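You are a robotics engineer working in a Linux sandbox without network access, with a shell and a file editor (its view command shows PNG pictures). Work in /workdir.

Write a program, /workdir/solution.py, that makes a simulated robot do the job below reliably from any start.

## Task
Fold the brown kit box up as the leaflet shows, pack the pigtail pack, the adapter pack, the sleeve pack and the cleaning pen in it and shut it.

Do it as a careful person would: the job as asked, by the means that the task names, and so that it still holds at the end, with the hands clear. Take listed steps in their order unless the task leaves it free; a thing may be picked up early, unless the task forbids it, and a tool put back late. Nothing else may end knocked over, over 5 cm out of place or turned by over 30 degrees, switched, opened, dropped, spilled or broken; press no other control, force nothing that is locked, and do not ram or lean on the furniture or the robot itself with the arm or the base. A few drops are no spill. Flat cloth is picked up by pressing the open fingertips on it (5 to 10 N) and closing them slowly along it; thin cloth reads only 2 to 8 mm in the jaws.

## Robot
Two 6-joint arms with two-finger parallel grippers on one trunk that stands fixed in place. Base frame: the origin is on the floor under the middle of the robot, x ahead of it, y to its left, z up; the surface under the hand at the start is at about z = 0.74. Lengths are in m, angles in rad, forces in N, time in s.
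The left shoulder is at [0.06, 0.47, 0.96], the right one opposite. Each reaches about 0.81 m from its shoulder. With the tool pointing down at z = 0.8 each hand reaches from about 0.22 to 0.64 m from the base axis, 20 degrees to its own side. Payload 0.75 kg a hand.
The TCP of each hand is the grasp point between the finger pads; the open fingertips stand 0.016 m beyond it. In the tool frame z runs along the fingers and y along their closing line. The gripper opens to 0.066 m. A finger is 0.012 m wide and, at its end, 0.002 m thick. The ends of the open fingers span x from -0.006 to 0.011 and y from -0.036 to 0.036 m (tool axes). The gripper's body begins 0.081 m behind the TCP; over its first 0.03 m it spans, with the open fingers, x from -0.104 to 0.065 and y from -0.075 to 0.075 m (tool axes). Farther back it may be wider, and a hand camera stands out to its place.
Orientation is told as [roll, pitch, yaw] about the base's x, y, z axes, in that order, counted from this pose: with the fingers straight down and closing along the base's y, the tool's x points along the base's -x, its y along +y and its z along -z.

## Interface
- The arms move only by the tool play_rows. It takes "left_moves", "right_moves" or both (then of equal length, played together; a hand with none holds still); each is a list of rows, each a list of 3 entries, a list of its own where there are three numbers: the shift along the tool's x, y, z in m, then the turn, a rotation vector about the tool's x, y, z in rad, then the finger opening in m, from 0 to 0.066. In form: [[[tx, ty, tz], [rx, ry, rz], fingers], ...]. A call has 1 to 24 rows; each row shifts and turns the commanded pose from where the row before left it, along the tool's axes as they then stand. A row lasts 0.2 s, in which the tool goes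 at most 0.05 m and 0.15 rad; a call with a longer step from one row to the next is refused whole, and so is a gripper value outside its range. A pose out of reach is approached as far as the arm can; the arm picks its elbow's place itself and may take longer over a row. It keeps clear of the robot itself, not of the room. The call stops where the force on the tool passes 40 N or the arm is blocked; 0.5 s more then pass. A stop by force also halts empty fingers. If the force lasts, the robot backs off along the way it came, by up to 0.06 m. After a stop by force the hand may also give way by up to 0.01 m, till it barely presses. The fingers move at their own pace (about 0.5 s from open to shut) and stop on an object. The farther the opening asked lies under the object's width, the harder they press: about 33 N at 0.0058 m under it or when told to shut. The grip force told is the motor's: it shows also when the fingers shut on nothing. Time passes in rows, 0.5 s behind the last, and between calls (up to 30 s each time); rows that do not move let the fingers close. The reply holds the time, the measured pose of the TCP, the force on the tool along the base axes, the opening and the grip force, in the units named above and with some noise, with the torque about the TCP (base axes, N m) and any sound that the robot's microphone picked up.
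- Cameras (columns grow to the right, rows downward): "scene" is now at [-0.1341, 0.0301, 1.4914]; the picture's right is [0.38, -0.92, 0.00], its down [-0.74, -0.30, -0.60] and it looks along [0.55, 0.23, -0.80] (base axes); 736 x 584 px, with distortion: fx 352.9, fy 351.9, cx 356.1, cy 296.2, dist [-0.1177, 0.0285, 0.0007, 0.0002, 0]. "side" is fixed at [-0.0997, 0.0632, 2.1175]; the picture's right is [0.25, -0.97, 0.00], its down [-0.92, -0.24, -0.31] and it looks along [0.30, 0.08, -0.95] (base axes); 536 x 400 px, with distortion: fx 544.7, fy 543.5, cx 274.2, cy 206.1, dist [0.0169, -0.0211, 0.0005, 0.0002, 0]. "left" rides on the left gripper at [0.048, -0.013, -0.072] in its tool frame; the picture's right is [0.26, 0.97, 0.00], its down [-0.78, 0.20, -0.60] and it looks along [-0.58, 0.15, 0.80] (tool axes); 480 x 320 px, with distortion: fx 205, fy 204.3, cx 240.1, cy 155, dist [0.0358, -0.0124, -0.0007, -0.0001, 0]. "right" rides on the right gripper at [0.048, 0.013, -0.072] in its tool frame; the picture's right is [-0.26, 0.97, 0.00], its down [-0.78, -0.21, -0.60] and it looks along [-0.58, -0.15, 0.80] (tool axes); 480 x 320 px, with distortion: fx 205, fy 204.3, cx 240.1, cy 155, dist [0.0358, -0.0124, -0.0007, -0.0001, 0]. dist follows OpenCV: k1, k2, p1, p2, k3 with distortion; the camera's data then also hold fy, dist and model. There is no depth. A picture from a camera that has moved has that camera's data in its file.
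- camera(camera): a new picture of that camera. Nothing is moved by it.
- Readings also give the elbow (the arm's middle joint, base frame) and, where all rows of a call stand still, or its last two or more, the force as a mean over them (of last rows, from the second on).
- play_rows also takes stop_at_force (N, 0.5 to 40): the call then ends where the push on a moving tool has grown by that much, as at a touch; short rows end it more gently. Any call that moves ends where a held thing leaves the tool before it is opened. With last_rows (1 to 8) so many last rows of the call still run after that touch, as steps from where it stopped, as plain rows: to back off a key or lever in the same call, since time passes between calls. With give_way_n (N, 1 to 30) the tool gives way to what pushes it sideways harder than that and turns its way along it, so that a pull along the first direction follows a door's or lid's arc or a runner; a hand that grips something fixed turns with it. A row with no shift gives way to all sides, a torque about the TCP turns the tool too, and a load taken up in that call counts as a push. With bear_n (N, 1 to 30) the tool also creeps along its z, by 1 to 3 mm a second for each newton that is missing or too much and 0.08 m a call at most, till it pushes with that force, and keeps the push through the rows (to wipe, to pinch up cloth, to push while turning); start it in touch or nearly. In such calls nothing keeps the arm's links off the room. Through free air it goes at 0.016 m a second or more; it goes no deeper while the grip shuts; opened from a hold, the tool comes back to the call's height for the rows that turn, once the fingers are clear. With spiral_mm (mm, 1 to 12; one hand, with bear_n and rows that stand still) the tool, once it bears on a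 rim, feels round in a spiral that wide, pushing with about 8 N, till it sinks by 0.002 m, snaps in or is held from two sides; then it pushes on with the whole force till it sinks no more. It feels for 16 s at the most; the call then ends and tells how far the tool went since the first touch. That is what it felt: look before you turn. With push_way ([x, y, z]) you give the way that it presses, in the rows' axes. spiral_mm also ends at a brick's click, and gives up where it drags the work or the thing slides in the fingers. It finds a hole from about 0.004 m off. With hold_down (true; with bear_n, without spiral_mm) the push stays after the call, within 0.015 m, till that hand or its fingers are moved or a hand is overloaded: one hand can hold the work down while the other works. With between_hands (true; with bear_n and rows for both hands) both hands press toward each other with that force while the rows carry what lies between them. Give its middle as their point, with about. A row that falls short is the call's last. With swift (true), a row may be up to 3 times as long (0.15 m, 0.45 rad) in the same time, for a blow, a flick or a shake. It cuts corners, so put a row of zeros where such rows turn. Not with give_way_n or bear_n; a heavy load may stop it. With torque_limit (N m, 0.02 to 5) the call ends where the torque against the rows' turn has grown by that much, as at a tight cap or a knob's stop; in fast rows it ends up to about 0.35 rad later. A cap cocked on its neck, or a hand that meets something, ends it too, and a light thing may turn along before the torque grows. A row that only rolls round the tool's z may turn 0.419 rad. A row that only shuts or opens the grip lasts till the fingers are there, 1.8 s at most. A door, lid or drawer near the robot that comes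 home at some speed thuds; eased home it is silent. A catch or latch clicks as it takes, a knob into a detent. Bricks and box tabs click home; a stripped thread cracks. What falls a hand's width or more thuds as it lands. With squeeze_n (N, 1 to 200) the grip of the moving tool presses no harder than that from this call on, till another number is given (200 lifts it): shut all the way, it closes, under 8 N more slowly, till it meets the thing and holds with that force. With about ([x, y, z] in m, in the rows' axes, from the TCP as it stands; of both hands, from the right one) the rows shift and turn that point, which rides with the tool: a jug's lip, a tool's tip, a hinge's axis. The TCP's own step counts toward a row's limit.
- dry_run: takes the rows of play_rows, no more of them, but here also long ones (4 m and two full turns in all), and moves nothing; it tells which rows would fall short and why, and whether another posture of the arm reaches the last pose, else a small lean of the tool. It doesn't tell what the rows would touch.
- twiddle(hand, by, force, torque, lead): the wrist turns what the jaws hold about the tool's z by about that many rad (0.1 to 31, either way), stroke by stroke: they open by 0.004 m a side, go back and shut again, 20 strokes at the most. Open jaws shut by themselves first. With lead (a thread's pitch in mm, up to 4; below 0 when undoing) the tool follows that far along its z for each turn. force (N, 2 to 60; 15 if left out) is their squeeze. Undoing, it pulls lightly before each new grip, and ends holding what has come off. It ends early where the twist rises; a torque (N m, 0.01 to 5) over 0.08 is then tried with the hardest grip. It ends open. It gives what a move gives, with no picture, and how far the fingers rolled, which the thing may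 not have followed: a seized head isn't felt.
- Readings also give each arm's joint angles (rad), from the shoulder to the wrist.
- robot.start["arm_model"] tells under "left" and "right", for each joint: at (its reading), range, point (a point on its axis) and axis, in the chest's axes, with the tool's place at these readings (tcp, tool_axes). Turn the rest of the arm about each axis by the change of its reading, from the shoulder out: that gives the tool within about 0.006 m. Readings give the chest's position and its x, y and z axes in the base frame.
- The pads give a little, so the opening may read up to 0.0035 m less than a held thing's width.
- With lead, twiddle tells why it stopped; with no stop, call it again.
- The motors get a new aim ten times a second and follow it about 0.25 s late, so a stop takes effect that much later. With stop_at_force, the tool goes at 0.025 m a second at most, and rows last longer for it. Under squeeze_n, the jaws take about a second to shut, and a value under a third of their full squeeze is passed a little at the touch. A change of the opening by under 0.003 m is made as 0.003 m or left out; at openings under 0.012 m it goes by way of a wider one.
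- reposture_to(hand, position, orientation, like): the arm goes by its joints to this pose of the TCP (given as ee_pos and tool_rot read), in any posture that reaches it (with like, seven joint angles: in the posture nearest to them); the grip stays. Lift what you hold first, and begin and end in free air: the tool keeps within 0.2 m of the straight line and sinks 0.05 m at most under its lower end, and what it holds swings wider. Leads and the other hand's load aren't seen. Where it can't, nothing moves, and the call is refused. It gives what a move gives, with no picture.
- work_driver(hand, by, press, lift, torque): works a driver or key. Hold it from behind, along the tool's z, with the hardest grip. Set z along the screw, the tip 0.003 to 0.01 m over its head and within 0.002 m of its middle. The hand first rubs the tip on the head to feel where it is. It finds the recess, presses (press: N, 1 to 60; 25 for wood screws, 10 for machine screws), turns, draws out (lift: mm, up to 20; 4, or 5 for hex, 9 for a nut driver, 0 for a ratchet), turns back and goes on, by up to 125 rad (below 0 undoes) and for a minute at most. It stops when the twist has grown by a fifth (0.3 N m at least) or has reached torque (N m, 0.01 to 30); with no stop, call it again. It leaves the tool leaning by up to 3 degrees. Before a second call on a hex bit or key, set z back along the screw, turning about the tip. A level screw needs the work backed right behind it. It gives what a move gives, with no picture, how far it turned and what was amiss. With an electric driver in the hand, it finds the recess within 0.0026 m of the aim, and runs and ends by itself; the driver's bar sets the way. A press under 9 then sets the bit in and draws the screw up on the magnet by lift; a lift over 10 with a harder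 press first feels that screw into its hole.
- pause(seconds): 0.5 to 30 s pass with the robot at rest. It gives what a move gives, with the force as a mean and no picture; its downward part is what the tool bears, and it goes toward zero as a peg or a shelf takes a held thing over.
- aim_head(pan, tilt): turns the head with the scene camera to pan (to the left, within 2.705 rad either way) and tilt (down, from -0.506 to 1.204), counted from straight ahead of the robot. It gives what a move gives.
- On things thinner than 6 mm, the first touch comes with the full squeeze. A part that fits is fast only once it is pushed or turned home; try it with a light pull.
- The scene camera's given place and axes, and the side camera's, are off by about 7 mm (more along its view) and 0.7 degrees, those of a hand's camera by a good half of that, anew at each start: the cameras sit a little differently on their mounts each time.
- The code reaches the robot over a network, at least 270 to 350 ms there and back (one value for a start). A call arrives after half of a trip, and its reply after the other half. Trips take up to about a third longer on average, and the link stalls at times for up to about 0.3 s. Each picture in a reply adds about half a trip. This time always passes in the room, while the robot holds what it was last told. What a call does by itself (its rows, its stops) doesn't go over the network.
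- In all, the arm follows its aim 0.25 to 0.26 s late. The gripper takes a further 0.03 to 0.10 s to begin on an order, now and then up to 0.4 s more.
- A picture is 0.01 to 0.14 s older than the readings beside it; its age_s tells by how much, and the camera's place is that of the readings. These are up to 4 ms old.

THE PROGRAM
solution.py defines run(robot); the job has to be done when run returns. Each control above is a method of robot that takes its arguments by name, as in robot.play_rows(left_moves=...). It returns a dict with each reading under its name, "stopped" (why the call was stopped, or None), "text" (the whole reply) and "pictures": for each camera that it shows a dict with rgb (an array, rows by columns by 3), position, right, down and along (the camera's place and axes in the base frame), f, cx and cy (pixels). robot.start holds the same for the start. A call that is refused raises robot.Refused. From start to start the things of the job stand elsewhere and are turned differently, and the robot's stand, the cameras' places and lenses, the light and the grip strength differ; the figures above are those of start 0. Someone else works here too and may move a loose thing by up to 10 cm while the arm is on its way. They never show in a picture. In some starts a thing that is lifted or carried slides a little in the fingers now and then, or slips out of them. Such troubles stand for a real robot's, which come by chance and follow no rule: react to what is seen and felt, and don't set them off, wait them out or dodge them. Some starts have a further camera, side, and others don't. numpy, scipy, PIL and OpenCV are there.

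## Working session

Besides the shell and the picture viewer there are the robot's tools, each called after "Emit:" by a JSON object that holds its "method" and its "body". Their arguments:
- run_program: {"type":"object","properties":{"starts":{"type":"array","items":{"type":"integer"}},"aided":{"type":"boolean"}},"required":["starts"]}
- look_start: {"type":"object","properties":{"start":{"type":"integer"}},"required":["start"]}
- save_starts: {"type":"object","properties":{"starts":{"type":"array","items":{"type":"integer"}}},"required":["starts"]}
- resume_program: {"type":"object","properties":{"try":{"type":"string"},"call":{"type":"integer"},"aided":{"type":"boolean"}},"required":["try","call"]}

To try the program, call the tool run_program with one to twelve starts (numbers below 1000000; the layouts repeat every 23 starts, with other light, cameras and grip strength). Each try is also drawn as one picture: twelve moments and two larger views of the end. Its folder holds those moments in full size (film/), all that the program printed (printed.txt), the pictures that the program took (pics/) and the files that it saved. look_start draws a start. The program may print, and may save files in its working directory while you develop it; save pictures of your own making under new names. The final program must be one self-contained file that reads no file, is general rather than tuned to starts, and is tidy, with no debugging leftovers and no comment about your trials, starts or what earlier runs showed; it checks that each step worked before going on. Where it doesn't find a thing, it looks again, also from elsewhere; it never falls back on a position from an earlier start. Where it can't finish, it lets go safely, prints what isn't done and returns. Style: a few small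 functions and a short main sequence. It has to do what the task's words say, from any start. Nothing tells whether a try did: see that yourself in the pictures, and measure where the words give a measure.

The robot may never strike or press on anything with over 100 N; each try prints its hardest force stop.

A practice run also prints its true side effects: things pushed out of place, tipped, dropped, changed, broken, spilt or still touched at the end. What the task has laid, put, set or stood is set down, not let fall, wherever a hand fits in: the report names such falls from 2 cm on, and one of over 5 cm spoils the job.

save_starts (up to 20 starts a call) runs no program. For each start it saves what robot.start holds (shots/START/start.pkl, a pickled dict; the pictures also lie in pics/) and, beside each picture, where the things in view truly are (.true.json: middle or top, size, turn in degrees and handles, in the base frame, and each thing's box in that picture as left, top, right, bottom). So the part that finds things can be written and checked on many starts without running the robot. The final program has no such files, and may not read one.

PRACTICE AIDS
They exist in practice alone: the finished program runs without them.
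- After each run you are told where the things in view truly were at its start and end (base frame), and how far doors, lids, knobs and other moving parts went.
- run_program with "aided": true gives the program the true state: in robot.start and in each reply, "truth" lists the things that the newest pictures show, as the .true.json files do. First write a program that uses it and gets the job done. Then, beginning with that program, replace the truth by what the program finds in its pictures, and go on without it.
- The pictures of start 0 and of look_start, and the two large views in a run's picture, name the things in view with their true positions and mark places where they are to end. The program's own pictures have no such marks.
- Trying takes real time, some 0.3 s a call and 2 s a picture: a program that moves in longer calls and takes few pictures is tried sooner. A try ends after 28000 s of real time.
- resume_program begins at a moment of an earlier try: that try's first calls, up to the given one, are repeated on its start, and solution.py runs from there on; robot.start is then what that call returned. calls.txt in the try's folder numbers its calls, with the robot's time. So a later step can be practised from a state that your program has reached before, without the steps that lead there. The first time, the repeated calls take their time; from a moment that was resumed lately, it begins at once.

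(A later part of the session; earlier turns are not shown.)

```bash
cd /workdir; cat src/65_front.py src/80_main.py src/05_debug.py
```

```text
# ---------------------------------------------------------------- the front wall

FLOOR = Hold("left", (0, 10, 6), tool(0, 30, -90))
TRAY = {"near side": 90, "far side": 90, "near front ear": 90, "far front ear": 90, "front wall": 90, "wall top": 90, "inner wall": 90}


def crease_wall_top(rig):
    """Lift the inner wall and push it over close to its root, so that the narrow wall top takes the fold."""
    left, right = rig.arms
    for _ in range(3):
        hold(rig, FLOOR)
        lift(rig, right, "wall top", 57, tool(90), angle=48)
        rig.go(right, finger(crease_frame(rig.box, "wall top"), tool(90), 80, 25, 52))
        rig.folds.update({"wall top": 10, "inner wall": 10})
        locate(rig)
        let_go(rig, left)
        rig.go(left, spot(rig.box, (20, -126, 16), tool(0, 42, -90)))
        press(rig, left, spot(rig.box, (20, -126, 5), tool(0, 42, -90)), 20)
        bend_root(rig)
        aside(rig, right)
        snap(rig, 'creased', left)
        locate(rig, *({"wall top": angle, "inner wall": 5} for angle in (0, 60)))
        if rig.folds["wall top"] + rig.folds["inner wall"] > 45:
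            return
    raise Failed("the wall top could not be creased")


def bend_root(rig):
    """Reach under the lifted inner wall and push its root over."""
    right = rig.right
    mark = partial(finger, crease_frame(rig.box, "wall top", -15), tool(90), lean=52)

    def at_root(a, force):
        radius = np.interp(a, (30, 115), (18, 23))
        return mark(radius * cos(a), radius * sin(a), push=(-force * sin(a), 0, force * cos(a)))

    work(rig, right, [mark(66, 4), mark(40, 4), mark(22, 7)], 8)
    snap(rig, 'under gf %.1f' % right.grip_force, right, mark.args[0])
    work(rig, right, [at_root(a, 9) for a in range(30, 101, 10)], 4, wait=1)
    snap(rig, 'root gf %.1f' % right.grip_force, right, mark.args[0])
    work(rig, right, [at_root(100, 0), mark(15, 22), mark(60, 25)], 8)


def pin(rig, x=1.5, z=47, grip=13, push=(0, 0, 0)):
    """The mark for the right hand with one finger outside the upright front wall and the other over its top."""
    return finger(crease_frame(rig.box, "front wall", -15), tool(90), x, z, 58, push, grip)


def raise_front(rig):
    """Push the front wall upright and pin its top in the V of the fingers."""
    right = rig.right
    lift(rig, right, "front wall", 56, tool(90), -15, lean=30, clear=36)
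    mark = partial(finger, crease_frame(rig.box, "front wall", -15), tool(90), grip=66)
    work(rig, right, [mark(64, 5, 35)], 10)
    work(rig, right, [mark(44 * cos(a) + 1.5 * sin(a), 1.5 + 44 * sin(a) - 1.5 * cos(a), max(35, 13 + a / 2), (-2 * sin(a), 0, 0)) for a in range(10, 91, 10)], 8)
    work(rig, right, [pin(rig, 1.5, 46, grip, (-2, 0, 0)) for grip in (50, 35, 22)] + [pin(rig, push=(-2, 0, -9))], 5, wait=1)
    snap(rig, 'pinned', right)


def pinch_side(rig, arm, s):
    """Stand a side upright between the fingers."""
    hop(rig, arm, spot(rig.box, (s * 91.5, 30, 22), tool(90, 15, -90)), OPEN)
    work(rig, arm, [Mark(arm.goal, grip=0)], 4, wait=3)
    set_grip(rig, arm, 30)
    snap(rig, 'side', rig.right)


def roll_in(rig):
    """Roll the inner wall over the ears with one finger."""
    base = crease_frame(rig.box, "front wall", 45)

    def on_inner_wall(b, grip, force=3.5, gap=0):
        r = np.interp(b, (0, 60), (40, 44))
        x, z = -6.9 - r * cos(b) - (1.5 + gap) * sin(b), 54.5 - r * sin(b) + (1.5 + gap) * cos(b)
        return finger(base, tool(90), x, z, np.interp(b, (0, 60), (-30, -22)), (force * sin(b), 0, -force * cos(b) - 1), grip, -1)

    hop(rig, rig.left, on_inner_wall(0, 58, 0, 20).pose, 0.058, 100)
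    work(rig, rig.left, [on_inner_wall(b, 58) for b in (0, 15, 30, 45)] + [on_inner_wall(64, 44)], 6)
    snap(rig, '64', rig.left, base)


def click_in(rig):
    """Squeeze the double wall shut with the left hand and press its top with the right, till the tabs click into the floor."""
    left, right = rig.arms
    rig.heard = ""
    for force in (20, 24, 24):
        work(rig, right, [pin(rig), pin(rig, 7, 50, 26)], 5)
        work(rig, left, [Mark(left.pose, -2 * Z, 0.01)], 3, wait=3)
        moved = place(np.linalg.solve(rig.box, left.pose), Z * TIP)[1] + 0.0905
        rig.box = rig.box @ frame(position=moved * Y)
        work(rig, left, [Mark(left.pose, -4 * Z, left.width)], 3, wait=1)
        snap(rig, 'eased %.1f gf %.1f' % (moved * 1000, left.grip_force), left)
        work(rig, right, [pin(rig, grip=20, push=(-3, 0, 0)), pin(rig, push=(-3, 0, -force))], 5, wait=2)
        snap(rig, 'pressed', right)
        if "click" in rig.heard:
            break
    set_grip(rig, left, 36)
    rig.go(left, raised(left.goal, 100), step=0.02)
    rig.go(right, pin(rig), pin(rig, 25, 65, 40), step=0.008)
    aside(rig, right)
    aside(rig, left)
    snap(rig, 'rolled', left)
    return "click" in rig.heard


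def lock_front(rig):
    """Raise the front wall, roll the inner wall in and press its tabs into the floor."""
    crease_wall_top(rig)
    hold(rig, FLOOR)
    raise_front(rig)
    for s in (-1, 1):
        pinch_side(rig, rig.left, s)
    roll_in(rig)
    if not click_in(rig):
        raise Failed("the tabs did not click into the floor")
    rig.folds.update(TRAY)


# ---------------------------------------------------------------- the job

STEPS = (("finding the blank", survey), ("making room", clear_table), ("raising the sides", raise_sides), ("folding the ears in", fold_ears),
         ("locking the front wall", lock_front), ("packing", pack), ("folding the flap", fold_flap), ("folding the wings", fold_wings),
         ("raising the lid", lift_lid), ("shutting the box", shut))


def withdraw(rig):
    """Let go and take both hands away."""
    for arm in rig.arms:
        with suppress(Failed, rig.robot.Refused):
            aside(rig, arm)


def run(robot):
    rig = Rig(robot)
    for k, (_, step) in enumerate(STEPS):
        try:
            step(rig)
        except (Failed, robot.Refused) as error:
            withdraw(rig)
            return print(f"Stopped: {error}. Not done: {', '.join(name for name, _ in STEPS[k:])}.")
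    print("The box is folded, packed and shut.")
import pickle, os, time
import numpy as np
np.set_printoptions(suppress=True, linewidth=220, precision=4)
AIDED = [False]; TRUTH = {}
def debug(*a):
    with open('log.txt', 'a') as f: print(*a, file=f)
def plain(o):
    if isinstance(o, (list, tuple)): return [plain(i) for i in o]
    if isinstance(o, dict): return {k: plain(v) for k, v in o.items()}
    if type(o).__name__ == 'View': return dict(view=1, rgb=o.rgb, pose=o.pose, arm=o.arm.name if o.arm else None, q=o.q, f=o.focus[0], fy=o.focus[1], cx=o.centre[0], cy=o.centre[1], dist=o.dist)
    if type(o).__name__ == 'Arm': return dict(o.__dict__)
    return o
def keep(name, o): pickle.dump(plain(o), open(name + '.pkl', 'wb'))
SHORT = {'left side':'Ls','right side':'Rs','left front ear':'LFe','right front ear':'RFe','left back ear':'LBe','right back ear':'RBe','front wall':'FW','wall top':'WT','inner wall':'IW','back wall':'BW','lid':'Lid','left lid wing':'Lw','right lid wing':'Rw','lid flap':'Fl'}
LAST = {}
def truth_line(truth):
    """the box and the folds that changed since they were last told"""
    out = []
    for t in truth or []:
        n = t['name'].replace('brown kit box', '').strip()
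        if n == '': out.insert(0, '[%.3f %.3f %d%s]' % (*t['centre'][:2], t['yaw'], ' tilt %d' % t['tilt'] if t['tilt'] else ''))
        elif n in SHORT and abs(t['now'] - LAST.get(n, 0)) > 2.5: out.append('%s=%.0f' % (SHORT[n], t['now'])); LAST[n] = t['now']
    return ' '.join(out)
def truth_box(rig): return truth_line(rig.seen.get('truth'))
def tips(arm, base): return [(place(np.linalg.inv(base) @ arm.pose, (0, s * arm.width / 2, TIP)) * 1000).round().astype(int) for s in ((-1, 1) if arm.width > .003 else (0,))]
def snap(rig, tag, arm, base=None, cams=('scene',)):
    T = {}
    if rig.robot.start.get('truth'):
        for c in cams + (arm.name,):
            for t in rig.robot.camera(camera=c).get('truth') or []: T[t['name']] = t
    base = rig.box if base is None else base
    debug('%4.0f' % rig.reply['time_s'], tag, truth_line(list(T.values())), *tips(arm, base), 'F', (base[:3, :3].T @ arm.force).round().astype(int), 'w%.1f' % (arm.width * 1000), (rig.reply['stopped'] or '')[:80], *[l for l in rig.reply['text'].split('\n') if 'sound' in l or 'heard' in l or 'reach' in l])
def things(rig):
    inv = np.linalg.inv(rig.box)
    debug([(t['name'][:3], (1000 * place(inv, t['centre'])).round().tolist(), t['yaw'], t['tilt']) for t in rig.robot.camera(camera='scene').get('truth') or [] if 'box' not in t['name']])
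def save_rig(rig, name='rig'):
    pickle.dump(dict(arms=[dict(a.__dict__) for a in rig.arms], rest={k: v for k, v in rig.__dict__.items() if k not in ('robot', 'arms', 'left', 'right', 'seen')}), open(name + '.pkl', 'wb'))
    debug('saved', name, 'at time', getattr(rig, 'reply', {}).get('time_s'))
def load_rig(robot, blob):
    import base64, zlib
    d = pickle.loads(zlib.decompress(base64.b64decode(blob)))
    rig = Rig.__new__(Rig); rig.robot = robot; rig.folds = {}; rig.__dict__.update(d['rest'])
    rig.arms = [Arm.__new__(Arm) for _ in range(2)]
    for a, s in zip(rig.arms, d['arms']): a.lead = np.zeros(6); a.__dict__.update(s)
    rig.left, rig.right = rig.arms
    return rig
def log(rig, rows, options):
    if rig.reply['stopped'] or 'reach' in rig.reply['text']: debug('   STOP', rig.reply['time_s'], rig.reply['stopped'], *[l for l in rig.reply['text'].split('\n') if 'reach' in l])
    with open('moves.pkl', 'ab') as f:
        pickle.dump(dict(box=rig.box, t=rig.reply['time_s'], stopped=rig.reply['stopped'], text=rig.reply['text'], options=options, n={k: len(v) for k, v in rows.items()}, arms={a.name: dict(q=a.q, aim=a.aim, slack=a.slack, push=a.push, command=a.command, force=a.force, pose=a.pose, bend=a.bend, grip=a.grip, width=a.width) for a in rig.arms}, rest=dict(box=rig.box, folds=rig.folds, items=rig.items, packed=rig.packed)), f)
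def log_look(rig, reply, view):
    rig.seen = reply
    with open('looks.pkl', 'ab') as f:
        pickle.dump(dict(t=reply.get('time_s'), box=rig.box, folds=dict(rig.folds), truth=reply.get('truth'), arm=view.arm.name if view.arm else None, pose=view.pose, leaflet=rig.leaflet), f)
```

```bash
cd /workdir; cat src/70_pack.py src/75_close.py
```

```text
# ---------------------------------------------------------------- packing

SLOTS = {"pigtail pack": (-36, -29), "adapter pack": (-38, 46), "sleeve pack": (40, -30), "cleaning pen": (10, 28)}


def look_for(rig, arm=None, only=None):
    """Look where the loose items are, or one of them; tells which of them show."""
    view = rig.look(arm)
    found = Plan(view, clutter(rig, view)).find([name for name in ITEMS if name not in rig.packed])
    found = {name: pose for name, pose in found.items() if only in (None, name)}
    rig.items.update(found)
    return found


def find_items(rig):
    """Look for the loose items with the head, and with a hand for those that the head doesn't see."""
    for arm in rig.arms:
        aside(rig, arm)
    rig.items = {}
    look_for(rig)
    for x, y, spin in ((0.27, -0.15, 180), (0.27, -0.28, 150), (0.27, 0, -170), (0.45, -0.1, 0), (0.42, -0.25, 0)):
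        if len(rig.items) + len(rig.packed) < len(ITEMS):
            rig.go(rig.right, frame(tool(spin, 15, spin + 180), (x, y, 0.96)), wait=1)
            look_for(rig, rig.right)
    debug('items', {n[:3]: p.round(3) for n, p in rig.items.items()})


def plan_carry(rig, name, targets):
    """The best way to take an item to one of some poses: the arm, the opening, the grasp on the item and the pose at the end."""
    item, ways = on_table(*rig.items[name]), []
    for arm, target, spin, lean, tilt, along, gap in product(rig.arms, targets, (0, 180), (20, -20, 0, 27, -27), (0, 9, -9), (0, 0.015, -0.015), (0.02, 0.01)):
        grip = min(ITEMS[name][1] / 1000 + gap, OPEN)
        grasp = tip_at((along, 0, 0.006), tool(spin, lean))
        tilted = hinge(X, Z * 0.006, np.radians(tilt)) @ grasp
        fingers = place(item, [(along + x, s * (grip / 2 + 0.01), 0) for s in (-1, 1) for x in (-0.008, 0.008)])
        margin = min(room(rig, arm, np.array([item @ tilted, target @ grasp]), grip).min(), off_items(rig, fingers, name).min() + 0.006)
        if margin > 0:
            cost = abs(between(item, target)[2]) / 1000 - min(margin, 0.01) + abs(tilt) / 3000 + abs(along) / 5 + abs(lean) / 30000 - gap / 5 + 0.002 * (arm is rig.left)
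            ways.append((cost, arm, grip, tilted, target @ grasp))
    for _, arm, grip, grasp, end in sorted(ways, key=lambda way: way[0]):
        postures = [arm.posture(pose) for pose in (item @ grasp, end)]
        if all(q is not None and abs(q[5]) < 2.7 for q in postures):
            return arm, grip, grasp, end
    return None


def backed(pose, distance):
    return pose @ frame(position=-distance * Z)


def holds(arm, name):
    return -0.006 < arm.width - ITEMS[name][1] / 1000 < 0.004


def release(rig, arm, grip):
    set_grip(rig, arm, 1000 * grip)
    rig.go(arm, backed(arm.goal, 0.025), raised(backed(arm.goal, 0.025), 90), step=0.02)


def pick(rig, name, targets):
    """Grip an item after a close look; gives the arm and the pose in which it sets the item on a target, or None."""
    for _ in range(3):
        way, before = plan_carry(rig, name, targets), rig.items[name]
        if way is None:
            return None
        arm, grip, grasp, end = way
        aside(rig, other(rig, arm))
        hop(rig, arm, backed(on_table(*before) @ grasp, 0.075), grip, 110)
        if not look_for(rig, arm, name):
            return None
        moved = between(on_table(*before), on_table(*rig.items[name]))
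        rig.items[name][2] = before[2] + (moved[2] + np.pi / 2) % np.pi - np.pi / 2
        if np.linalg.norm(moved[3:]) < 0.015 and abs(rig.items[name][2] - before[2]) < 0.25:
            start = on_table(*rig.items[name]) @ grasp
            if rig.move({arm: [backed(start, 0.03), start]}, 0.015, wait=1):
                snap(rig, 'at item', arm, on_table(*rig.items[name]))
                set_grip(rig, arm, 0, 12)
                snap(rig, 'gripped', arm, on_table(*rig.items[name]))
                if holds(arm, name):
                    return arm, end
            return release(rig, arm, grip)


def carry(rig, name, targets):
    """Pick an item up and set it down at one of some poses. Tells whether it got there."""
    picked = pick(rig, name, targets)
    if picked is None:
        return False
    (arm, end), start = picked, picked[0].goal
    done = rig.move({arm: [raised(start, 85), raised(end, 85)]}, 0.025) and holds(arm, name)
    if not done and holds(arm, name):
        rig.move({arm: [raised(start, 85), raised(start, 25), start]}, 0.012, wait=1)
    done = done and rig.move({arm: [raised(end, 25), end]}, 0.012, wait=1) and holds(arm, name)
    snap(rig, 'put', arm)
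    release(rig, arm, ITEMS[name][1] / 1000 + 0.008)
    return done


def slots(rig, name):
    return [rig.box @ frame(turn(Z * yaw), np.r_[SLOTS[name], 3] / 1000) for yaw in (np.pi / 2, -np.pi / 2)]


def draw_nearer(rig, name):
    """Press on an item that no grasp reaches and draw it a little toward where the hands reach well."""
    top = np.r_[rig.items[name][:2], TABLE + ITEMS[name][2] / 1000 + 0.002]
    ends = [top + 0.05 * heading(bearing) for bearing in range(0, 360, 15)]
    end = min(ends, key=lambda end: np.linalg.norm(end[:2] - (0.38, -0.13)) - min(off_items(rig, end, name), 0.04) / 2)
    arm = rig.right if reaching(rig, rig.right, (top, end)) is not None else rig.left
    rotation = reaching(rig, arm, (top, end))
    if rotation is None:
        raise Failed(f"the {name} is out of reach")
    aside(rig, other(rig, arm))
    hop(rig, arm, tip_at(top + 0.015 * Z, rotation), 0)
    press(rig, arm, tip_at(top, rotation), 7)
    lead = 7 * (0.4 * unit(end - top) - Z)
    rig.move({arm: [Mark(tip_at(top, rotation), lead), Mark(tip_at(end, rotation), lead)]}, 0.008, wait=1)
    snap(rig, 'drawn', arm)
    aside(rig, arm)


def move_item(rig, name, targets):
    """Bring an item to one of some poses, or else nearer. Tells whether it got there."""
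    if plan_carry(rig, name, targets) is None:
        return draw_nearer(rig, name)
    return carry(rig, name, targets)


def outline(name, poses):
    """Points round an item that lies at each x, y and yaw."""
    half = np.add(ITEMS[name][:2], (40 * (name == "cleaning pen"), 0)) / 2000
    rim = np.array([(x * half[0], y * half[1], 0) for x, y in product((-1, 0, 1), repeat=2)])
    return np.array([place(on_table(*pose), rim) for pose in np.reshape(poses, (-1, 3))])


def off_work(site, points):
    """How far points are from the room that the blank and the hands need at a site."""
    x, y, _ = np.moveaxis(place(np.linalg.inv(site), points), -1, 0)
    return np.minimum(np.maximum(np.abs(x - 0.025) - 0.19, -0.17 - y), np.maximum(np.abs(x - 0.025) - 0.13, -0.265 - y))


def free_spots(rig, name, site, table):
    """Some poses for an item that are out of the way and on the table, whose known part is given as a polygon."""
    poses = np.array(list(product(np.arange(0.26, 0.56, 0.015), np.arange(-0.3, 0.1, 0.015), np.arange(4) * np.pi / 4)))
    points = outline(name, poses)
    inside = np.array([cv2.pointPolygonTest(table, (x, y), True) for x, y, _ in poses])
    margin = np.min([off_work(site, points).min(1) - 0.005, off_work(rig.box, points).min(1) + 0.05, off_items(rig, points, name).min(1) - 0.02,
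                     off_leaflet(rig, points).min(1) - 0.03, inside + 0.035], 0)
    cost = np.linalg.norm(poses[:, :2] - (0.38, -0.13), axis=1) / 20 - np.minimum(margin, 0.012)
    return [on_table(*poses[k]) @ frame(turn(Z * half)) for k in np.argsort(cost)[:4] if margin[k] > -0.005 for half in (0, np.pi)]


def clear_table(rig):
    """Move the items that lie where the blank is to be folded."""
    site = side_station(rig, "far side", 1)
    find_items(rig)
    known = [place(rig.box, RIM), place(rig.leaflet, [(0, -0.2, 0), (0, 0.2, 0)])] + [outline(*item)[0] for item in rig.items.items()]
    table = cv2.convexHull(np.vstack(known)[:, :2].astype(np.float32))
    for _ in range(8):
        blocking = sorted((off_work(site, outline(name, pose)).min(), name) for name, pose in rig.items.items())
        moves = [(name, spots) for gap, name in blocking if gap < 0 and (spots := free_spots(rig, name, site, table))]
        debug('blocking', [(round(g, 3), n) for g, n in blocking if g < 0], [(n, s[0][:2, 3]) for n, s in moves])
        if not moves:
            break
        move_item(rig, *moves[0])
        find_items(rig)
    aside(rig, rig.right)


def pack(rig):
    """Slide the tray to where the right hand reaches into it, and put the items in, the nearest first."""
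    inside = (rig.right, spot(np.eye(4), (0, 46, 9), tool(90, 20, 90)), OPEN)
    bring(rig, station(rig, 0.34, 0.07, inside), LID)
    find_items(rig)
    for _ in range(16):
        if not rig.items:
            break
        locate(rig)
        name = max(rig.items, key=lambda name: rig.items[name][1])
        if move_item(rig, name, slots(rig, name)):
            rig.packed.add(name)
            del rig.items[name]
        else:
            find_items(rig)
    aside(rig, rig.right)
    things(rig)
    if len(rig.packed) < len(ITEMS):
        raise Failed("not packed: " + ", ".join(set(ITEMS) - rig.packed))


# ---------------------------------------------------------------- the lid

WALL_TOP = Hold("right", (0, -89, 57), tool(0, 35, 90), 15)
BEHIND = spot(np.eye(4), (-30, 385, 16), tool(0, 52, -90))


def on_lid(x, y=218):
    return Hold("right", (x, y, 6), tool(70, 35, 80))


def fold_flap(rig):
    """Crease the flap only so far that it stays springy: it is what keeps the lid shut."""
    site = station(rig, 0.36, -0.11, on_lid(0, 200).on(rig))
    bring(rig, site, LID, WALL_TOP)
    aside(rig, rig.left)
    bring(rig, site, on_lid(0, 200))
    fold(rig, "flap", 44.2, -90, 115, leans=(25, 45))


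def fold_wings(rig):
    """Fold each wing flat onto the lid, so that it springs back no further than upright."""
    for name, s in (("far wing", 1), ("near wing", -1)):
        edge = finger(crease_frame(np.eye(4), name, 10 * s), tool(90 * s), 51, 0).pose
        bring(rig, station(rig, 0.374 - 0.014 * s, -0.11, (rig.left, edge, 0.056), on_lid(-35 * s).on(rig)), on_lid(-35 * s))
        fold(rig, name, 43.2, 90 * s, 178, (10 * s, 22 * s), 30)


def on_panel(name, point, back, lid, flap=0):
    """Where a point of the flat blank is when the back wall, the lid and the flap stand at some angles."""
    return 1000 * place(panel_poses(np.eye(4), {"back wall": back, "lid": lid, "flap": flap})[name], np.divide(point, 1000))


def on_wing(back):
    """The tool's pose on the box for holding the near wing when the back wall stands at an angle."""
    rotation = turn(X * np.radians(back)) @ turn(Y * np.radians(10)) @ tool(-90, np.interp(back, (0, 40), (-15, 20)) - back, 90)
    return spot(np.eye(4), on_panel("lid", (-83.5, 245, 22), back, 0), rotation)


def lift_lid(rig):
    """Take the lid by its near wing and raise it with the back wall, so that it stays ajar of the table."""
    left = rig.left
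    for _ in range(3):
        bring(rig, station(rig, 0.375, -0.11, (left, on_wing(0), 0.04), WALL_TOP.on(rig)), WALL_TOP, LID)
        hop(rig, left, rig.box @ on_wing(0), 0.04, 100)
        set_grip(rig, left, 0, 8)
        snap(rig, 'pinched', left)
        if left.width > 0.001:
            work(rig, left, [rig.box @ on_wing(back) for back in (5, 10, 20, 30, 40, 50, 60, 66, 50, 40, 30, 20)], 12, wait=1)
        set_grip(rig, left, 30)
        rig.go(left, backed(left.goal, 0.06))
        hop(rig, left, rig.box @ BEHIND, 0, 140)
        locate(rig, {"back wall": 15})
        snap(rig, 'behind', left)
        if rig.folds["back wall"] > 7:
            return
    raise Failed("the lid could not be raised")


def swing_lid(rig):
    """Get under the lid and push it over the tray, which the other hand holds down till the flap comes near."""
    left, right = rig.arms
    low = tool(0, 44, 90)

    def behind_lid(t, force=1.5, gap=2):
        back = min(0.88 * t, 90)
        point = on_panel("lid", (-35, 289.5, -gap - 24 * np.tan(np.radians(max(0, 60 - t)))), back, t - back)
        rotation = tool(0, np.interp(t, (30, 70, 130, 160), (52, 60, 58, 50)), -90)
        return pushing(spot(rig.box, point, rotation), rig.box, force * np.array([0, -sin(t), cos(t)]))

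    let_go(rig, right)
    work(rig, right, [spot(rig.box, (0, -89, 68), low)], 8)
    press(rig, right, spot(rig.box, (0, -89, 58), low), 9)
    work(rig, left, [spot(rig.box, (-30, 305, 16), tool(0, 52, -90))] + [behind_lid(t) for t in (25, 35, 45, *range(60, 141, 10), 147)], 12, wait=1)
    snap(rig, '147', left)
    let_go(rig, right)
    work(rig, right, [spot(rig.box, (0, -110, 76), low), spot(rig.box, (0, -160, 90), low)], 8)
    work(rig, left, [behind_lid(153), behind_lid(158)], 10, wait=1)
    rig.folds["back wall"] = 90
    locate(rig, {"lid": 67, "flap": 60})
    snap(rig, '158', left)
    rig.go(right, spot(rig.box, (25, -160, 150), tool(0, 25, 90)), frame(position=(0, -0.01, 0.03)) @ straddle(rig, 68, 55).pose, grip=straddle(rig, 68, 55).grip)
    work(rig, right, [straddle(rig, 69, 55)], 6, wait=1)
    snap(rig, 'on flap', right)
    work(rig, left, [behind_lid(158, 0), behind_lid(158, 0, 25)], 8)


def straddle(rig, lid, flap, down=30):
    """The mark with one finger on the lid and the other on its flap."""
    on_top, in_front = on_panel("lid", (25, 292, -1), 90, lid), on_panel("flap", (25, 318.3 + down, -1), 90, lid, flap)
    _, ahead, up = on_top - in_front
    return Mark(spot(rig.box, (on_top + in_front) / 2, tool(0, np.degrees(np.arctan2(up, ahead)), 90)), grip=np.hypot(ahead, up) / 1000)


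def tuck(rig):
    """Bend the flap in behind the front wall and press the lid home, with the other hand behind the back wall."""
    left, right = rig.arms
    rear = tool(90, 35, -90)

    def on_top(lid, lean, grip, force=2):
        return pushing(spot(rig.box, on_panel("lid", (25, 292, -1), 90, lid), tool(0, lean, 90), grip / 2), rig.box, (0, 0, -force), grip / 1000)

    rig.go(left, frame(position=0.09 * rig.box[:3, 1]) @ left.goal, spot(rig.box, (20, 125, 110), rear), spot(rig.box, (20, 118, 45), rear), grip=0.06)
    work(rig, left, [spot(rig.box, (20, 102, 42), rear)], 6, wait=1)
    snap(rig, 'backed', left)
    for mark in [straddle(rig, *pair) for pair in ((70, 72), (71, 90), (72, 108), (76, 108), (80, 104, 22))]:
        work(rig, right, [mark], 4, wait=1)
    snap(rig, 'in', right)
    for mark in (on_top(81, 25, 42), on_top(84, 10, 42), on_top(87, 0, 40), on_top(90, 0, 36), on_top(90, 0, 36, 8)):
        work(rig, right, [mark], 4, wait=1)
    snap(rig, 'home', right)
    work(rig, right, [right.goal, raised(right.goal, 70)], 5)
    aside(rig, right)
    work(rig, left, [spot(rig.box, (20, 125, 45), rear)], 10)
    aside(rig, left)


def shut(rig):
    """Swing the lid over and tuck its flap in, till it stays down."""
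    for _ in range(3):
        swing_lid(rig)
        tuck(rig)
        snap(rig, 'shut', rig.left)
        locate(rig, {"back wall": 90, "lid": 90, "flap": 90}, *({"back wall": back, "lid": lid, "flap": 60} for back, lid in ((85, 70), (70, 55), (45, 40))))
        if rig.folds["back wall"] + rig.folds["lid"] > 171:
            return
        hold(rig, WALL_TOP)
        hop(rig, rig.left, rig.box @ BEHIND, 0, 140)
    raise Failed("the lid does not stay shut")
```

```bash
cd /workdir; cat src/45_box.py src/50_survey.py src/55_items.py src/58_room.py
```

```text
# ---------------------------------------------------------------- the box as it is folded

def both(half):
    return half + [(-x, y) for x, y in half[::-1]]


def flat_panels():
    """Each panel's parent, a point of its hinge, the bearing in which it lies from there and its corners, in mm."""
    panels = {
        "floor": (None, (0, 0), 0, both([(91.5, -91.5), (91.5, 91.5)])),
        "front wall": ("floor", (0, -91.5), -90, both([(91.5, -144.5), (91.5, -91.5)])),
        "wall top": ("front wall", (0, -144.5), -90, both([(87, -151.4), (88, -144.5)])),
        "inner wall": ("wall top", (0, -151.4), -90, both([(87, -201.5), (87, -151.4)])),
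        "back wall": ("floor", (0, 91.6), 90, both([(91.5, 91.5), (91.5, 144.5)])),
        "lid": ("back wall", (0, 144.5), 90, both([(87.3, 144.5), (87.3, 318.3)])),
        "flap": ("lid", (0, 318.3), 90, both([(84, 318.3), (72, 362.5)]))}
    ear = np.array([(94.5, 88), (143, 88), (143, 127), (133, 147), (94.5, 147)])
    wing = np.array([(87.3, 150), (98, 154), (108, 162), (118, 175), (130.5, 200), (130.5, 295), (87.3, 308)])
    for name, s in (("near", -1), ("far", 1)):
        corners = np.array([(91.5, -88), (144.7, -88), (144.7, 88), (91.5, 88)])
        panels[name + " side"] = ("floor", (91.5 * s, 0), 90 - 90 * s, corners * (s, 1))
        panels[name + " front ear"] = (name + " side", (118 * s, -88.2), -90, ear * (s, -1))
        panels[name + " back ear"] = (name + " side", (118 * s, 88.2), 90, ear * (s, 1))
        panels[name + " wing"] = ("lid", (87.3 * s, 245), 90 - 90 * s, wing * (s, 1))
    return panels


def slab(corners):
    """A panel's corners on both faces, and pairs of points along its rims, each a small step apart."""
    rim = [(a + s * unit(b - a), a + (s + 1) * unit(b - a)) for a, b in zip(np.array(corners), np.roll(corners, -1, 0))
           for s in np.arange(3, np.linalg.norm(b - a) - 2.5, 4)]
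    return [np.vstack([np.insert(np.array(points, float), 2, z, axis=-1) for z in (0, 3)]) / 1000 for points in (corners, rim)]


PANELS = flat_panels()
SLABS = {name: slab(panel[3]) for name, panel in PANELS.items()}


def panel_poses(box, folds):
    """Where each panel is, given the folds' angles in degrees."""
    poses = {}
    for name, (parent, point, bearing, _) in PANELS.items():
        poses[name] = poses.get(parent, box) @ hinge(heading(bearing - 90), np.r_[point, 1.5] / 1000, np.radians(folds.get(name, 0)))
    return poses


def draw_box(view, box, folds):
    """The pixels that the box covers."""
    mask, poses = np.zeros(view.brown.shape, np.uint8), panel_poses(box, folds)
    for name, (corners, _) in SLABS.items():
        cv2.fillConvexPoly(mask, cv2.convexHull((16 * view.project(place(poses[name], corners))).astype(np.int32)), 1, shift=4)
    return mask.astype(np.float32)


def match_outline(view, box, folds, reach):
    """For each panel, the points of it on the box's outline, where they truly show, and the outline's normals there."""
    mask, poses, offsets, matches = draw_box(view, box, folds), panel_poses(box, folds), np.arange(-reach, reach + 0.1, 0.5), {}
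    for name, (corners, rim) in SLABS.items():
        pixels, ahead = view.project(place(poses[name], rim)).transpose(1, 0, 2)
        across = unit(ahead - pixels)[:, ::-1] * (1, -1)
        hull = view.project(place(poses[name], corners))
        across *= np.sign(((pixels - hull.mean(0)) * across).sum(1, keepdims=True))
        outermost = ((hull - pixels[:, None]) * across[:, None]).sum(2).max(1) < 0.1
        free = outermost & (sample(mask, pixels + 2.5 * across, 1) + sample(mask, pixels + 5 * across, 1) == 0)
        line, side = pixels[:, None] + offsets[:, None] * across[:, None], 1.5 * across[:, None]
        step = sample(view.brown, line - side) - sample(view.brown, line + side)
        step[sample(view.hidden, line - side, 1) + sample(view.hidden, line + side, 1) > 0] = 0
        clear, offset = peak(step, offsets, 0.06)
        matches[name] = np.c_[rim[:, 0], pixels + offset[:, None] * across, across][free & clear]
    return matches


def fit_box(views, box, folds, loose, reaches=(10, 6, 3, 2)):
    """Fit the box's place and the loose folds to its outline; also tells how many points of the outline fit."""
    def unpack(x):
        return box @ frame(turn(Z * x[2]), (x[0], x[1], 0)), {**folds, **{n: folds.get(n, 0) + a for n, a in zip(loose, x[3:])}}

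    def residuals(x):
        poses = panel_poses(*unpack(x))
        return np.concatenate([misses(view, np.linalg.solve(poses[name], view.pose), found)
                               for view, match in zip(views, matches) for name, found in match.items() if len(found)] + [x / spread])

    spread = np.r_[0.02, 0.02, 0.1, [10] * len(loose)]
    x = np.zeros(len(spread))
    for reach in reaches:
        matches = [match_outline(view, *unpack(x), reach) for view in views]
        fit = least_squares(residuals, x, x_scale=spread, loss="soft_l1" if reach > 5 else "cauchy", f_scale=max(reach / 6, 0.5))
        x = fit.x
    return *unpack(x), int((np.abs(fit.fun[:-len(x)]) < 1).sum())


def table_grid(cell):
    """Points on the table, x down the rows and y along the columns."""
    x, y = np.meshgrid(np.arange(-0.1, 0.8, cell), np.arange(-0.6, 0.8, cell), indexing="ij")
    return np.stack([x, y, np.full_like(x, TABLE)], -1)


def search_box(view, box, folds, turns):
    """Search the whole table for a brown patch of the shape that the box has near a pose, turned by one of some angles."""
    cell, size, eye = 0.004, 105, view.pose[:3, 3]
    grid = table_grid(cell)
    pixels = view.project(grid)
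    seen = sample(view.hidden, pixels, 1) == 0
    brown = sample(view.brown, pixels)
    brown = np.where(seen, np.clip((brown - np.median(brown[seen])) / 0.12, 0, 1) - 0.5, 0).astype(np.float32)
    found = []
    for angle in np.radians(turns):
        turned, shape = box @ frame(turn(Z * angle)), np.zeros((2 * size + 1,) * 2, np.float32)
        for name, pose in panel_poses(turned, folds).items():
            corners = place(pose, SLABS[name][0]) - eye
            cells = (eye + corners * (TABLE - eye[2]) / corners[:, 2:] - box[:3, 3]) / cell + size
            cv2.fillConvexPoly(shape, cv2.convexHull(cells[:, 1::-1].round().astype(np.int32)), 1)
        score = cv2.filter2D(brown, -1, 2 * shape - cv2.dilate(shape, np.ones((9, 9))), borderType=cv2.BORDER_CONSTANT)
        found.append((score.max(), frame(turned[:3, :3], grid[np.unravel_index(score.argmax(), score.shape)])))
    return max(found, key=lambda guess: guess[0])[1]


def locate(rig, *guesses, turns=range(-24, 25, 3)):
    """Look where the box is and, from guesses at them, how some folds stand. Tells how far it is from where it was thought to be."""
    view, before, fits = rig.look(), rig.box, []
    for guess in guesses or [{}]:
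        folds = {**rig.folds, **guess}
        fits += [fit_box([view], start, folds, list(guess)) for start in (before, search_box(view, before, folds, turns))]
    box, folds, count = max(fits, key=lambda fit: fit[2])
    debug("located", box[:2, 3].round(3), np.degrees(yaw_of(box)).round(1), {n: round(folds[n]) for g in guesses for n in g}, [fit[2] for fit in fits], truth_box(rig))
    if count < 40:
        raise Failed("the box is not in sight")
    rig.box, rig.folds = box, folds
    return np.linalg.norm(box[:3, 3] - before[:3, 3])


# ---------------------------------------------------------------- survey

def parked(arm):
    side = 1 if arm.name == "left" else -1
    return frame(tool(-30 * side), (0.26, 0.36 * side, 1.08))


def park(rig):
    for arm in rig.arms:
        arm.grip = OPEN
    rig.move({arm: [parked(arm)] for arm in rig.arms})


def survey_poses(arm, box):
    """Tool poses from which a hand sees much of the blank."""
    x = np.clip(box[0, 3], 0.33, 0.38)
    if arm.name == "left":
        y = np.clip(box[1, 3], 0.1, 0.22)
        spots = [(-0.06, 0.1, 0.93, 0, 10, 180), (-0.07, -0.04, 0.87, 0, 0, 0), (0, 0.04, 0.85, -80, 0, 0),
                 (0.01, -0.02, 0.85, -100, 15, 180), (0, -0.03, 0.88, 20, 25, -90), (0.02, -0.06, 0.86, 75, 20, -60)]
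    else:
        y = np.clip(box[1, 3], 0.0, 0.14)
        spots = [(-0.06, -0.12, 0.93, 20, 10, 120), (-0.07, -0.09, 0.87, 0, 15, 70), (0, -0.2, 0.86, 80, 5, 90),
                 (0, -0.14, 0.83, 100, 25, 70), (0.01, -0.1, 0.87, 40, 25, 110), (0.01, -0.08, 0.86, -60, 30, 65)]
    return [frame(tool(*spot[3:]), (x + spot[0], y + spot[1], spot[2])) for spot in spots]


def find_blank(rig):
    """Look for the blank and the leaflet, if need be with the head turned elsewhere."""
    for pan, tilt in ((0.1, 0.95), (0.35, 0.85), (-0.15, 1.05)):
        rig.note(rig.robot.aim_head(pan=pan, tilt=tilt))
        with suppress(Failed):
            locate(rig, turns=range(-70, 71, 2))
            view = rig.look()
            rig.leaflet = find_leaflet(view)
            return view
    raise Failed("the blank or the leaflet was not found")


def survey(rig):
    """Find the blank and calibrate both arms on it; it has to lie still meanwhile."""
    park(rig)
    for _ in range(3):
        head, views = find_blank(rig), []
        for arm in rig.arms:
            for pose in survey_poses(arm, rig.box):
                rig.go(arm, pose, wait=1)
                views.append(rig.look(arm))
            rig.go(arm, frame(tool(), parked(arm)[:3, 3] * (1, 0.7, 0.95)), parked(arm))
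        keep("survey", (head, views, rig.box, rig.arms))
        if locate(rig) < 0.003 and calibrate(rig, head, views):
            return find_blank(rig)
    raise Failed("the arms could not be calibrated")


# ---------------------------------------------------------------- the leaflet

# The middles of its drawings in mm, to the right of the board's middle and up from its foot.
DRAWINGS = np.array([(-152, 219), (-53, 226), (47, 225), (149, 224), (-151, 144), (-51, 136), (45, 135), (145, 136),
                     (-153, 51), (-27, 50), (124, 43)])


def on_board(points):
    """Points of the slanting board in the frame of its foot, whose x runs backward."""
    return np.asarray(points) @ np.array([(0, -1, 0), (0.5, 0, 0.866)]) / 1000


def find_leaflet(view):
    """The pose of the leaflet's foot, from the pattern of its drawings."""
    pattern = on_board(DRAWINGS[:, None] + [(0, 0), (-50, 0), (50, 0), (0, 43), (0, -41)])
    brown = cv2.GaussianBlur(view.brown, (0, 0), 1.5)
    best, score = np.array([0.5, 0.3, 0]), 0
    for shift, turning, count in ((0.015, 0.06, 22), (0.004, 0.015, 5)):
        steps = np.arange(-count, count + 1)
        spots, yaws = best[:2] + shift * np.stack(np.meshgrid(steps, steps), -1).reshape(-1, 2), best[2] + turning * steps
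        for yaw in yaws:
            pixels = view.project(place(on_table(0, 0, yaw), pattern) + np.insert(spots, 2, 0, 1)[:, None, None])
            found = sample(brown, pixels)
            rise = np.clip((found[..., :1] - found[..., 1:]) / 0.1, -1, 1)
            scores = ((rise.min(2) + rise.mean(2)) * (sample(view.hidden, pixels[:, :, 0], 1) == 0)).sum(1) / 2
            if scores.max() > score:
                best, score = np.r_[spots[scores.argmax()], yaw], scores.max()
    debug("leaflet", best.round(3), round(score, 1))
    if score < 4:
        raise Failed("the leaflet is not in sight")
    return on_table(*best)


def clutter(rig, view):
    """The pixels that the box and the leaflet cover."""
    mask = draw_box(view, rig.box, rig.folds)
    corners = [(x, y, z) for y in (-0.21, 0.21) for x, z in ((0, 0), (0.15, 0), (0.15, 0.26))]
    cv2.fillConvexPoly(mask, cv2.convexHull(np.clip(view.project(place(rig.leaflet, corners)), -9999, 9999).astype(np.int32)), 1)
    return cv2.dilate(mask, np.ones((5, 5)))


# ---------------------------------------------------------------- the things to pack

# Length, width and height in mm; of the pen, its blue body.
ITEMS = {"cleaning pen": (62, 18, 18), "adapter pack": (60, 42, 22), "pigtail pack": (75, 48, 20), "sleeve pack": (70, 34, 18)}
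CELL = 0.002


class Plan:
    """A picture redrawn as from above at the height of the packs' tops, its colours counted from the table's."""

    def __init__(self, view, masked):
        self.grid, self.eye = table_grid(CELL) + 0.02 * Z, view.pose[:3, 3]
        pixels = view.project(self.grid)
        colour = np.dstack([sample(view.colour[..., k], pixels) for k in range(3)])
        seen = sample(masked, pixels, 1) == 0
        bare = colour[seen & (colour.min(2) > 45) & (np.linalg.norm(self.grid[..., :2] - (0.4, -0.1), axis=2) < 0.25)]
        table = np.median(bare, 0) if len(bare) else np.full(3, 128.0)
        grey = np.ptp(np.log((colour + 12) / (table + 12)), axis=2) < 0.2
        robot = (grey & (colour.sum(2) < 0.55 * table.sum()) | (colour.max(2) < 25)).astype(np.uint8)
        seen &= cv2.dilate(cv2.morphologyEx(robot, cv2.MORPH_OPEN, np.ones((9, 9))), np.ones((3, 3))) == 0
        table = cv2.medianBlur(np.where((seen & grey)[..., None], colour, table).astype(np.uint8), 61)
        self.shade = np.log((colour + 12) / (table + 12.0)).transpose(2, 0, 1)
        red, green, blue = self.shade
        tints = (blue - np.maximum(red + 0.1, green), green - np.maximum(red, blue),
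                 np.minimum(green - blue - 1.2 * (red - green), 3 * (red - green) + 0.1), np.minimum(self.shade.min(0), 0.2 - np.ptp(self.shade, axis=0)))
        self.tint = {name: np.clip(tint / 0.1 - 0.5, 0, 1) * seen for name, tint in zip(ITEMS, tints)}
        self.thing = np.max([*self.tint.values(), np.clip(self.shade.max(0) / 0.1 - 0.5, 0, 1) * seen], 0)
        self.bare, self.seen = (np.abs(self.shade).max(0) < 0.12) * seen, seen * 1.0

    def at(self, image, points):
        return sample(image, (points - self.grid[0, 0, :2])[..., ::-1] / CELL)

    def block(self, name, poses):
        """For an item at each x, y and yaw: points round its top, the same round its outline, and the normals there."""
        length, width, height = np.divide(ITEMS[name], 1000)
        rim, out = along_outline(np.array([(-1, -1), (1, -1), (1, 1), (-1, 1)]) * (length / 2, width / 2), 0.007)
        axes = np.stack([np.cos(poses[:, 2:]), np.sin(poses[:, 2:])], -1)
        rim, out = (v[:, :1] * axes + v[:, 1:2] * axes[..., ::-1] * (-1, 1) for v in (rim, out))
        top, sink = poses[:, None, :2] + rim, (self.eye[:2] - poses[:, None, :2]) * height / (self.eye[2] - TABLE)
        return top, top + sink * ((sink * out).sum(2, keepdims=True) > 0), out

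    def contrast(self, points, out):
        inner, outer = points - 0.0025 * out, points + 0.0025 * out
        step = np.max([np.abs(self.at(shade, inner) - self.at(shade, outer)) for shade in self.shade], 0)
        return np.where(self.at(self.seen, inner) * self.at(self.seen, outer) > 0.9, np.tanh(step / 0.3), 0.3).mean(1)

    def fit(self, name, point):
        """How well the item fits near a point, and its x, y and yaw there."""
        best = np.r_[point, 0]
        for shift, turning, count in ((0.004, np.pi / 15, 5), (0.0015, 0.06, 2), (0.0006, 0.02, 2)):
            shifts, turns = shift * np.arange(-count, count + 1), turning * np.arange(-1.5 * count, 1.5 * count + 1)
            poses = best + np.stack(np.meshgrid(shifts, shifts, turns), -1).reshape(-1, 3)
            top, outline, out = self.block(name, poses)
            filled = self.at(self.thing + (1 - self.seen) / 2, np.hstack([top - 0.003 * out, top - 0.009 * out])).mean(1)
            around = self.at(self.bare + (1 - self.seen) / 2 - self.thing, outline + 0.008 * out).mean(1)
            scores = (self.contrast(top, out) + self.contrast(outline, out)) * (0.5 + filled) * (2 + around) / 9
            k = scores.argmax()
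            best = poses[k]
        hue = self.at(self.tint[name], np.vstack([top[k] - 0.003 * out[k], top[k] - 0.009 * out[k], outline[k] - 0.003 * out[k]])).mean()
        return scores[k] * np.tanh(hue / (0.3 if name == "sleeve pack" else 0.06)), best

    def find(self, names):
        """The x, y and yaw of those of the named items that show."""
        found, free = {}, np.linalg.norm(self.grid[..., :2] - (0.42, -0.1), axis=2) < 0.36
        for name in names:
            lure = self.thing * np.tanh(cv2.GaussianBlur(self.tint[name], (0, 0), 10) / 0.03)
            heat = (cv2.GaussianBlur(lure, (0, 0), 7) - cv2.GaussianBlur(lure, (0, 0), 20)) * free
            peaks = np.argwhere((heat == cv2.dilate(heat, np.ones((15, 15)))) & (heat > 0.04))
            fits = sorted((self.fit(name, self.grid[x, y, :2]) for x, y in sorted(peaks, key=lambda cell: -heat[tuple(cell)])[:6]), key=lambda fit: -fit[0])
            fits = [fit for fit in fits if all(np.linalg.norm(fit[1][:2] - other[:2]) > 0.025 for other in found.values())]
            debug('  ', name[:3], [(round(float(f[0]), 2), f[1].round(3)) for f in fits[:2]])
            if fits and fits[0][0] > 0.3:
                found[name] = fits[0][1]
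                free &= np.linalg.norm(self.grid[..., :2] - found[name][:2], axis=2) > 0.035
        return found


# ---------------------------------------------------------------- room to work in

def off_leaflet(rig, points):
    """How far points are in front of the leaflet or beside it."""
    behind, aside, up = np.moveaxis(place(np.linalg.inv(rig.leaflet), points), -1, 0)
    return np.maximum(0.577 * up - behind, np.abs(aside) - 0.21)


def room(rig, arm, poses, grip=OPEN):
    """For tool poses, how far the arm is from the end of its reach and the hand from the robot's platform and the leaflet."""
    points = hand_points(poses, grip)
    sunk = 0 if grip else 0.06  # shut fingers are there to press, and for that the command lies lower
    platform = (points[..., ::2] - PLATFORM - (0, sunk)).max(-1)
    reach = 0.594 - np.linalg.norm(poses[..., :3, 3] - 0.2 * poses[..., :3, 2] - arm.points[1], axis=-1)
    return np.minimum(reach, np.minimum(platform, off_leaflet(rig, points) - 0.005).min(-1))


def reaching(rig, arm, points, *wanted):
    """A wanted attitude, or else the most upright one, in which the shut fingertips reach some points from above; or None."""
    for rotation in (*wanted, *(tool(spin, lean, spin) for lean in (0, 15, -15, 25, -30, 35, 45) for spin in (0, 25, -25, 50, -50))):
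        poses = np.array([tip_at(point + up * Z, rotation) for point in points for up in (0, 0.08)])
        if room(rig, arm, poses, 0).min() > 0 and all(arm.posture(pose) is not None for pose in poses):
            return rotation
    return None


def off_item(name, pose, points):
    """How far points are from an item, seen from above."""
    length, width, _ = ITEMS[name]
    local = np.abs(place(np.linalg.inv(on_table(*pose)), points)[..., :2])
    return (local - (length / 2000 + 0.02 * (name == "cleaning pen"), width / 2000)).max(-1)


def off_items(rig, points, but=None):
    return np.min([np.ones(points.shape[:-1])] + [off_item(name, pose, points) for name, pose in rig.items.items() if name != but], 0)


def station(rig, x, y, *hands):
    """The pose for the box nearest to x, y in which it is clear of the leaflet and each hand has room at its pose on the box."""
    shifts = np.array(list(product(np.arange(-0.08, 0.081, 0.005), np.arange(-0.2, 0.061, 0.01), [0])))
    card = np.vstack([place(pose, SLABS[name][0][:len(PANELS[name][3])]) for name, pose in panel_poses(np.eye(4), rig.folds).items()])
    best = (np.inf, None)
    for yaw in np.radians(np.arange(-20, 51, 5)):
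        poses = np.tile(on_table(x, y, yaw), (len(shifts), 1, 1))
        poses[:, :3, 3] += shifts
        margin = np.min([off_leaflet(rig, card @ poses[0, :3, :3].T + poses[:, None, :3, 3]).min(1) - 0.003]
                        + [room(rig, arm, poses @ pose, grip) for arm, pose, grip in hands], 0)
        cost = np.linalg.norm(shifts, axis=1) + 0.15 * (abs(yaw) + abs(yaw - yaw_of(rig.box)) / 2) - 10 * np.minimum(margin, 0)
        best = min(best, (cost.min(), poses[cost.argmin()], margin[cost.argmin()]), key=lambda found: found[0])
    debug("station", x, y, best[1][:2, 3], np.degrees(yaw_of(best[1])).round(), round(best[2], 3))
    return best[1]
```

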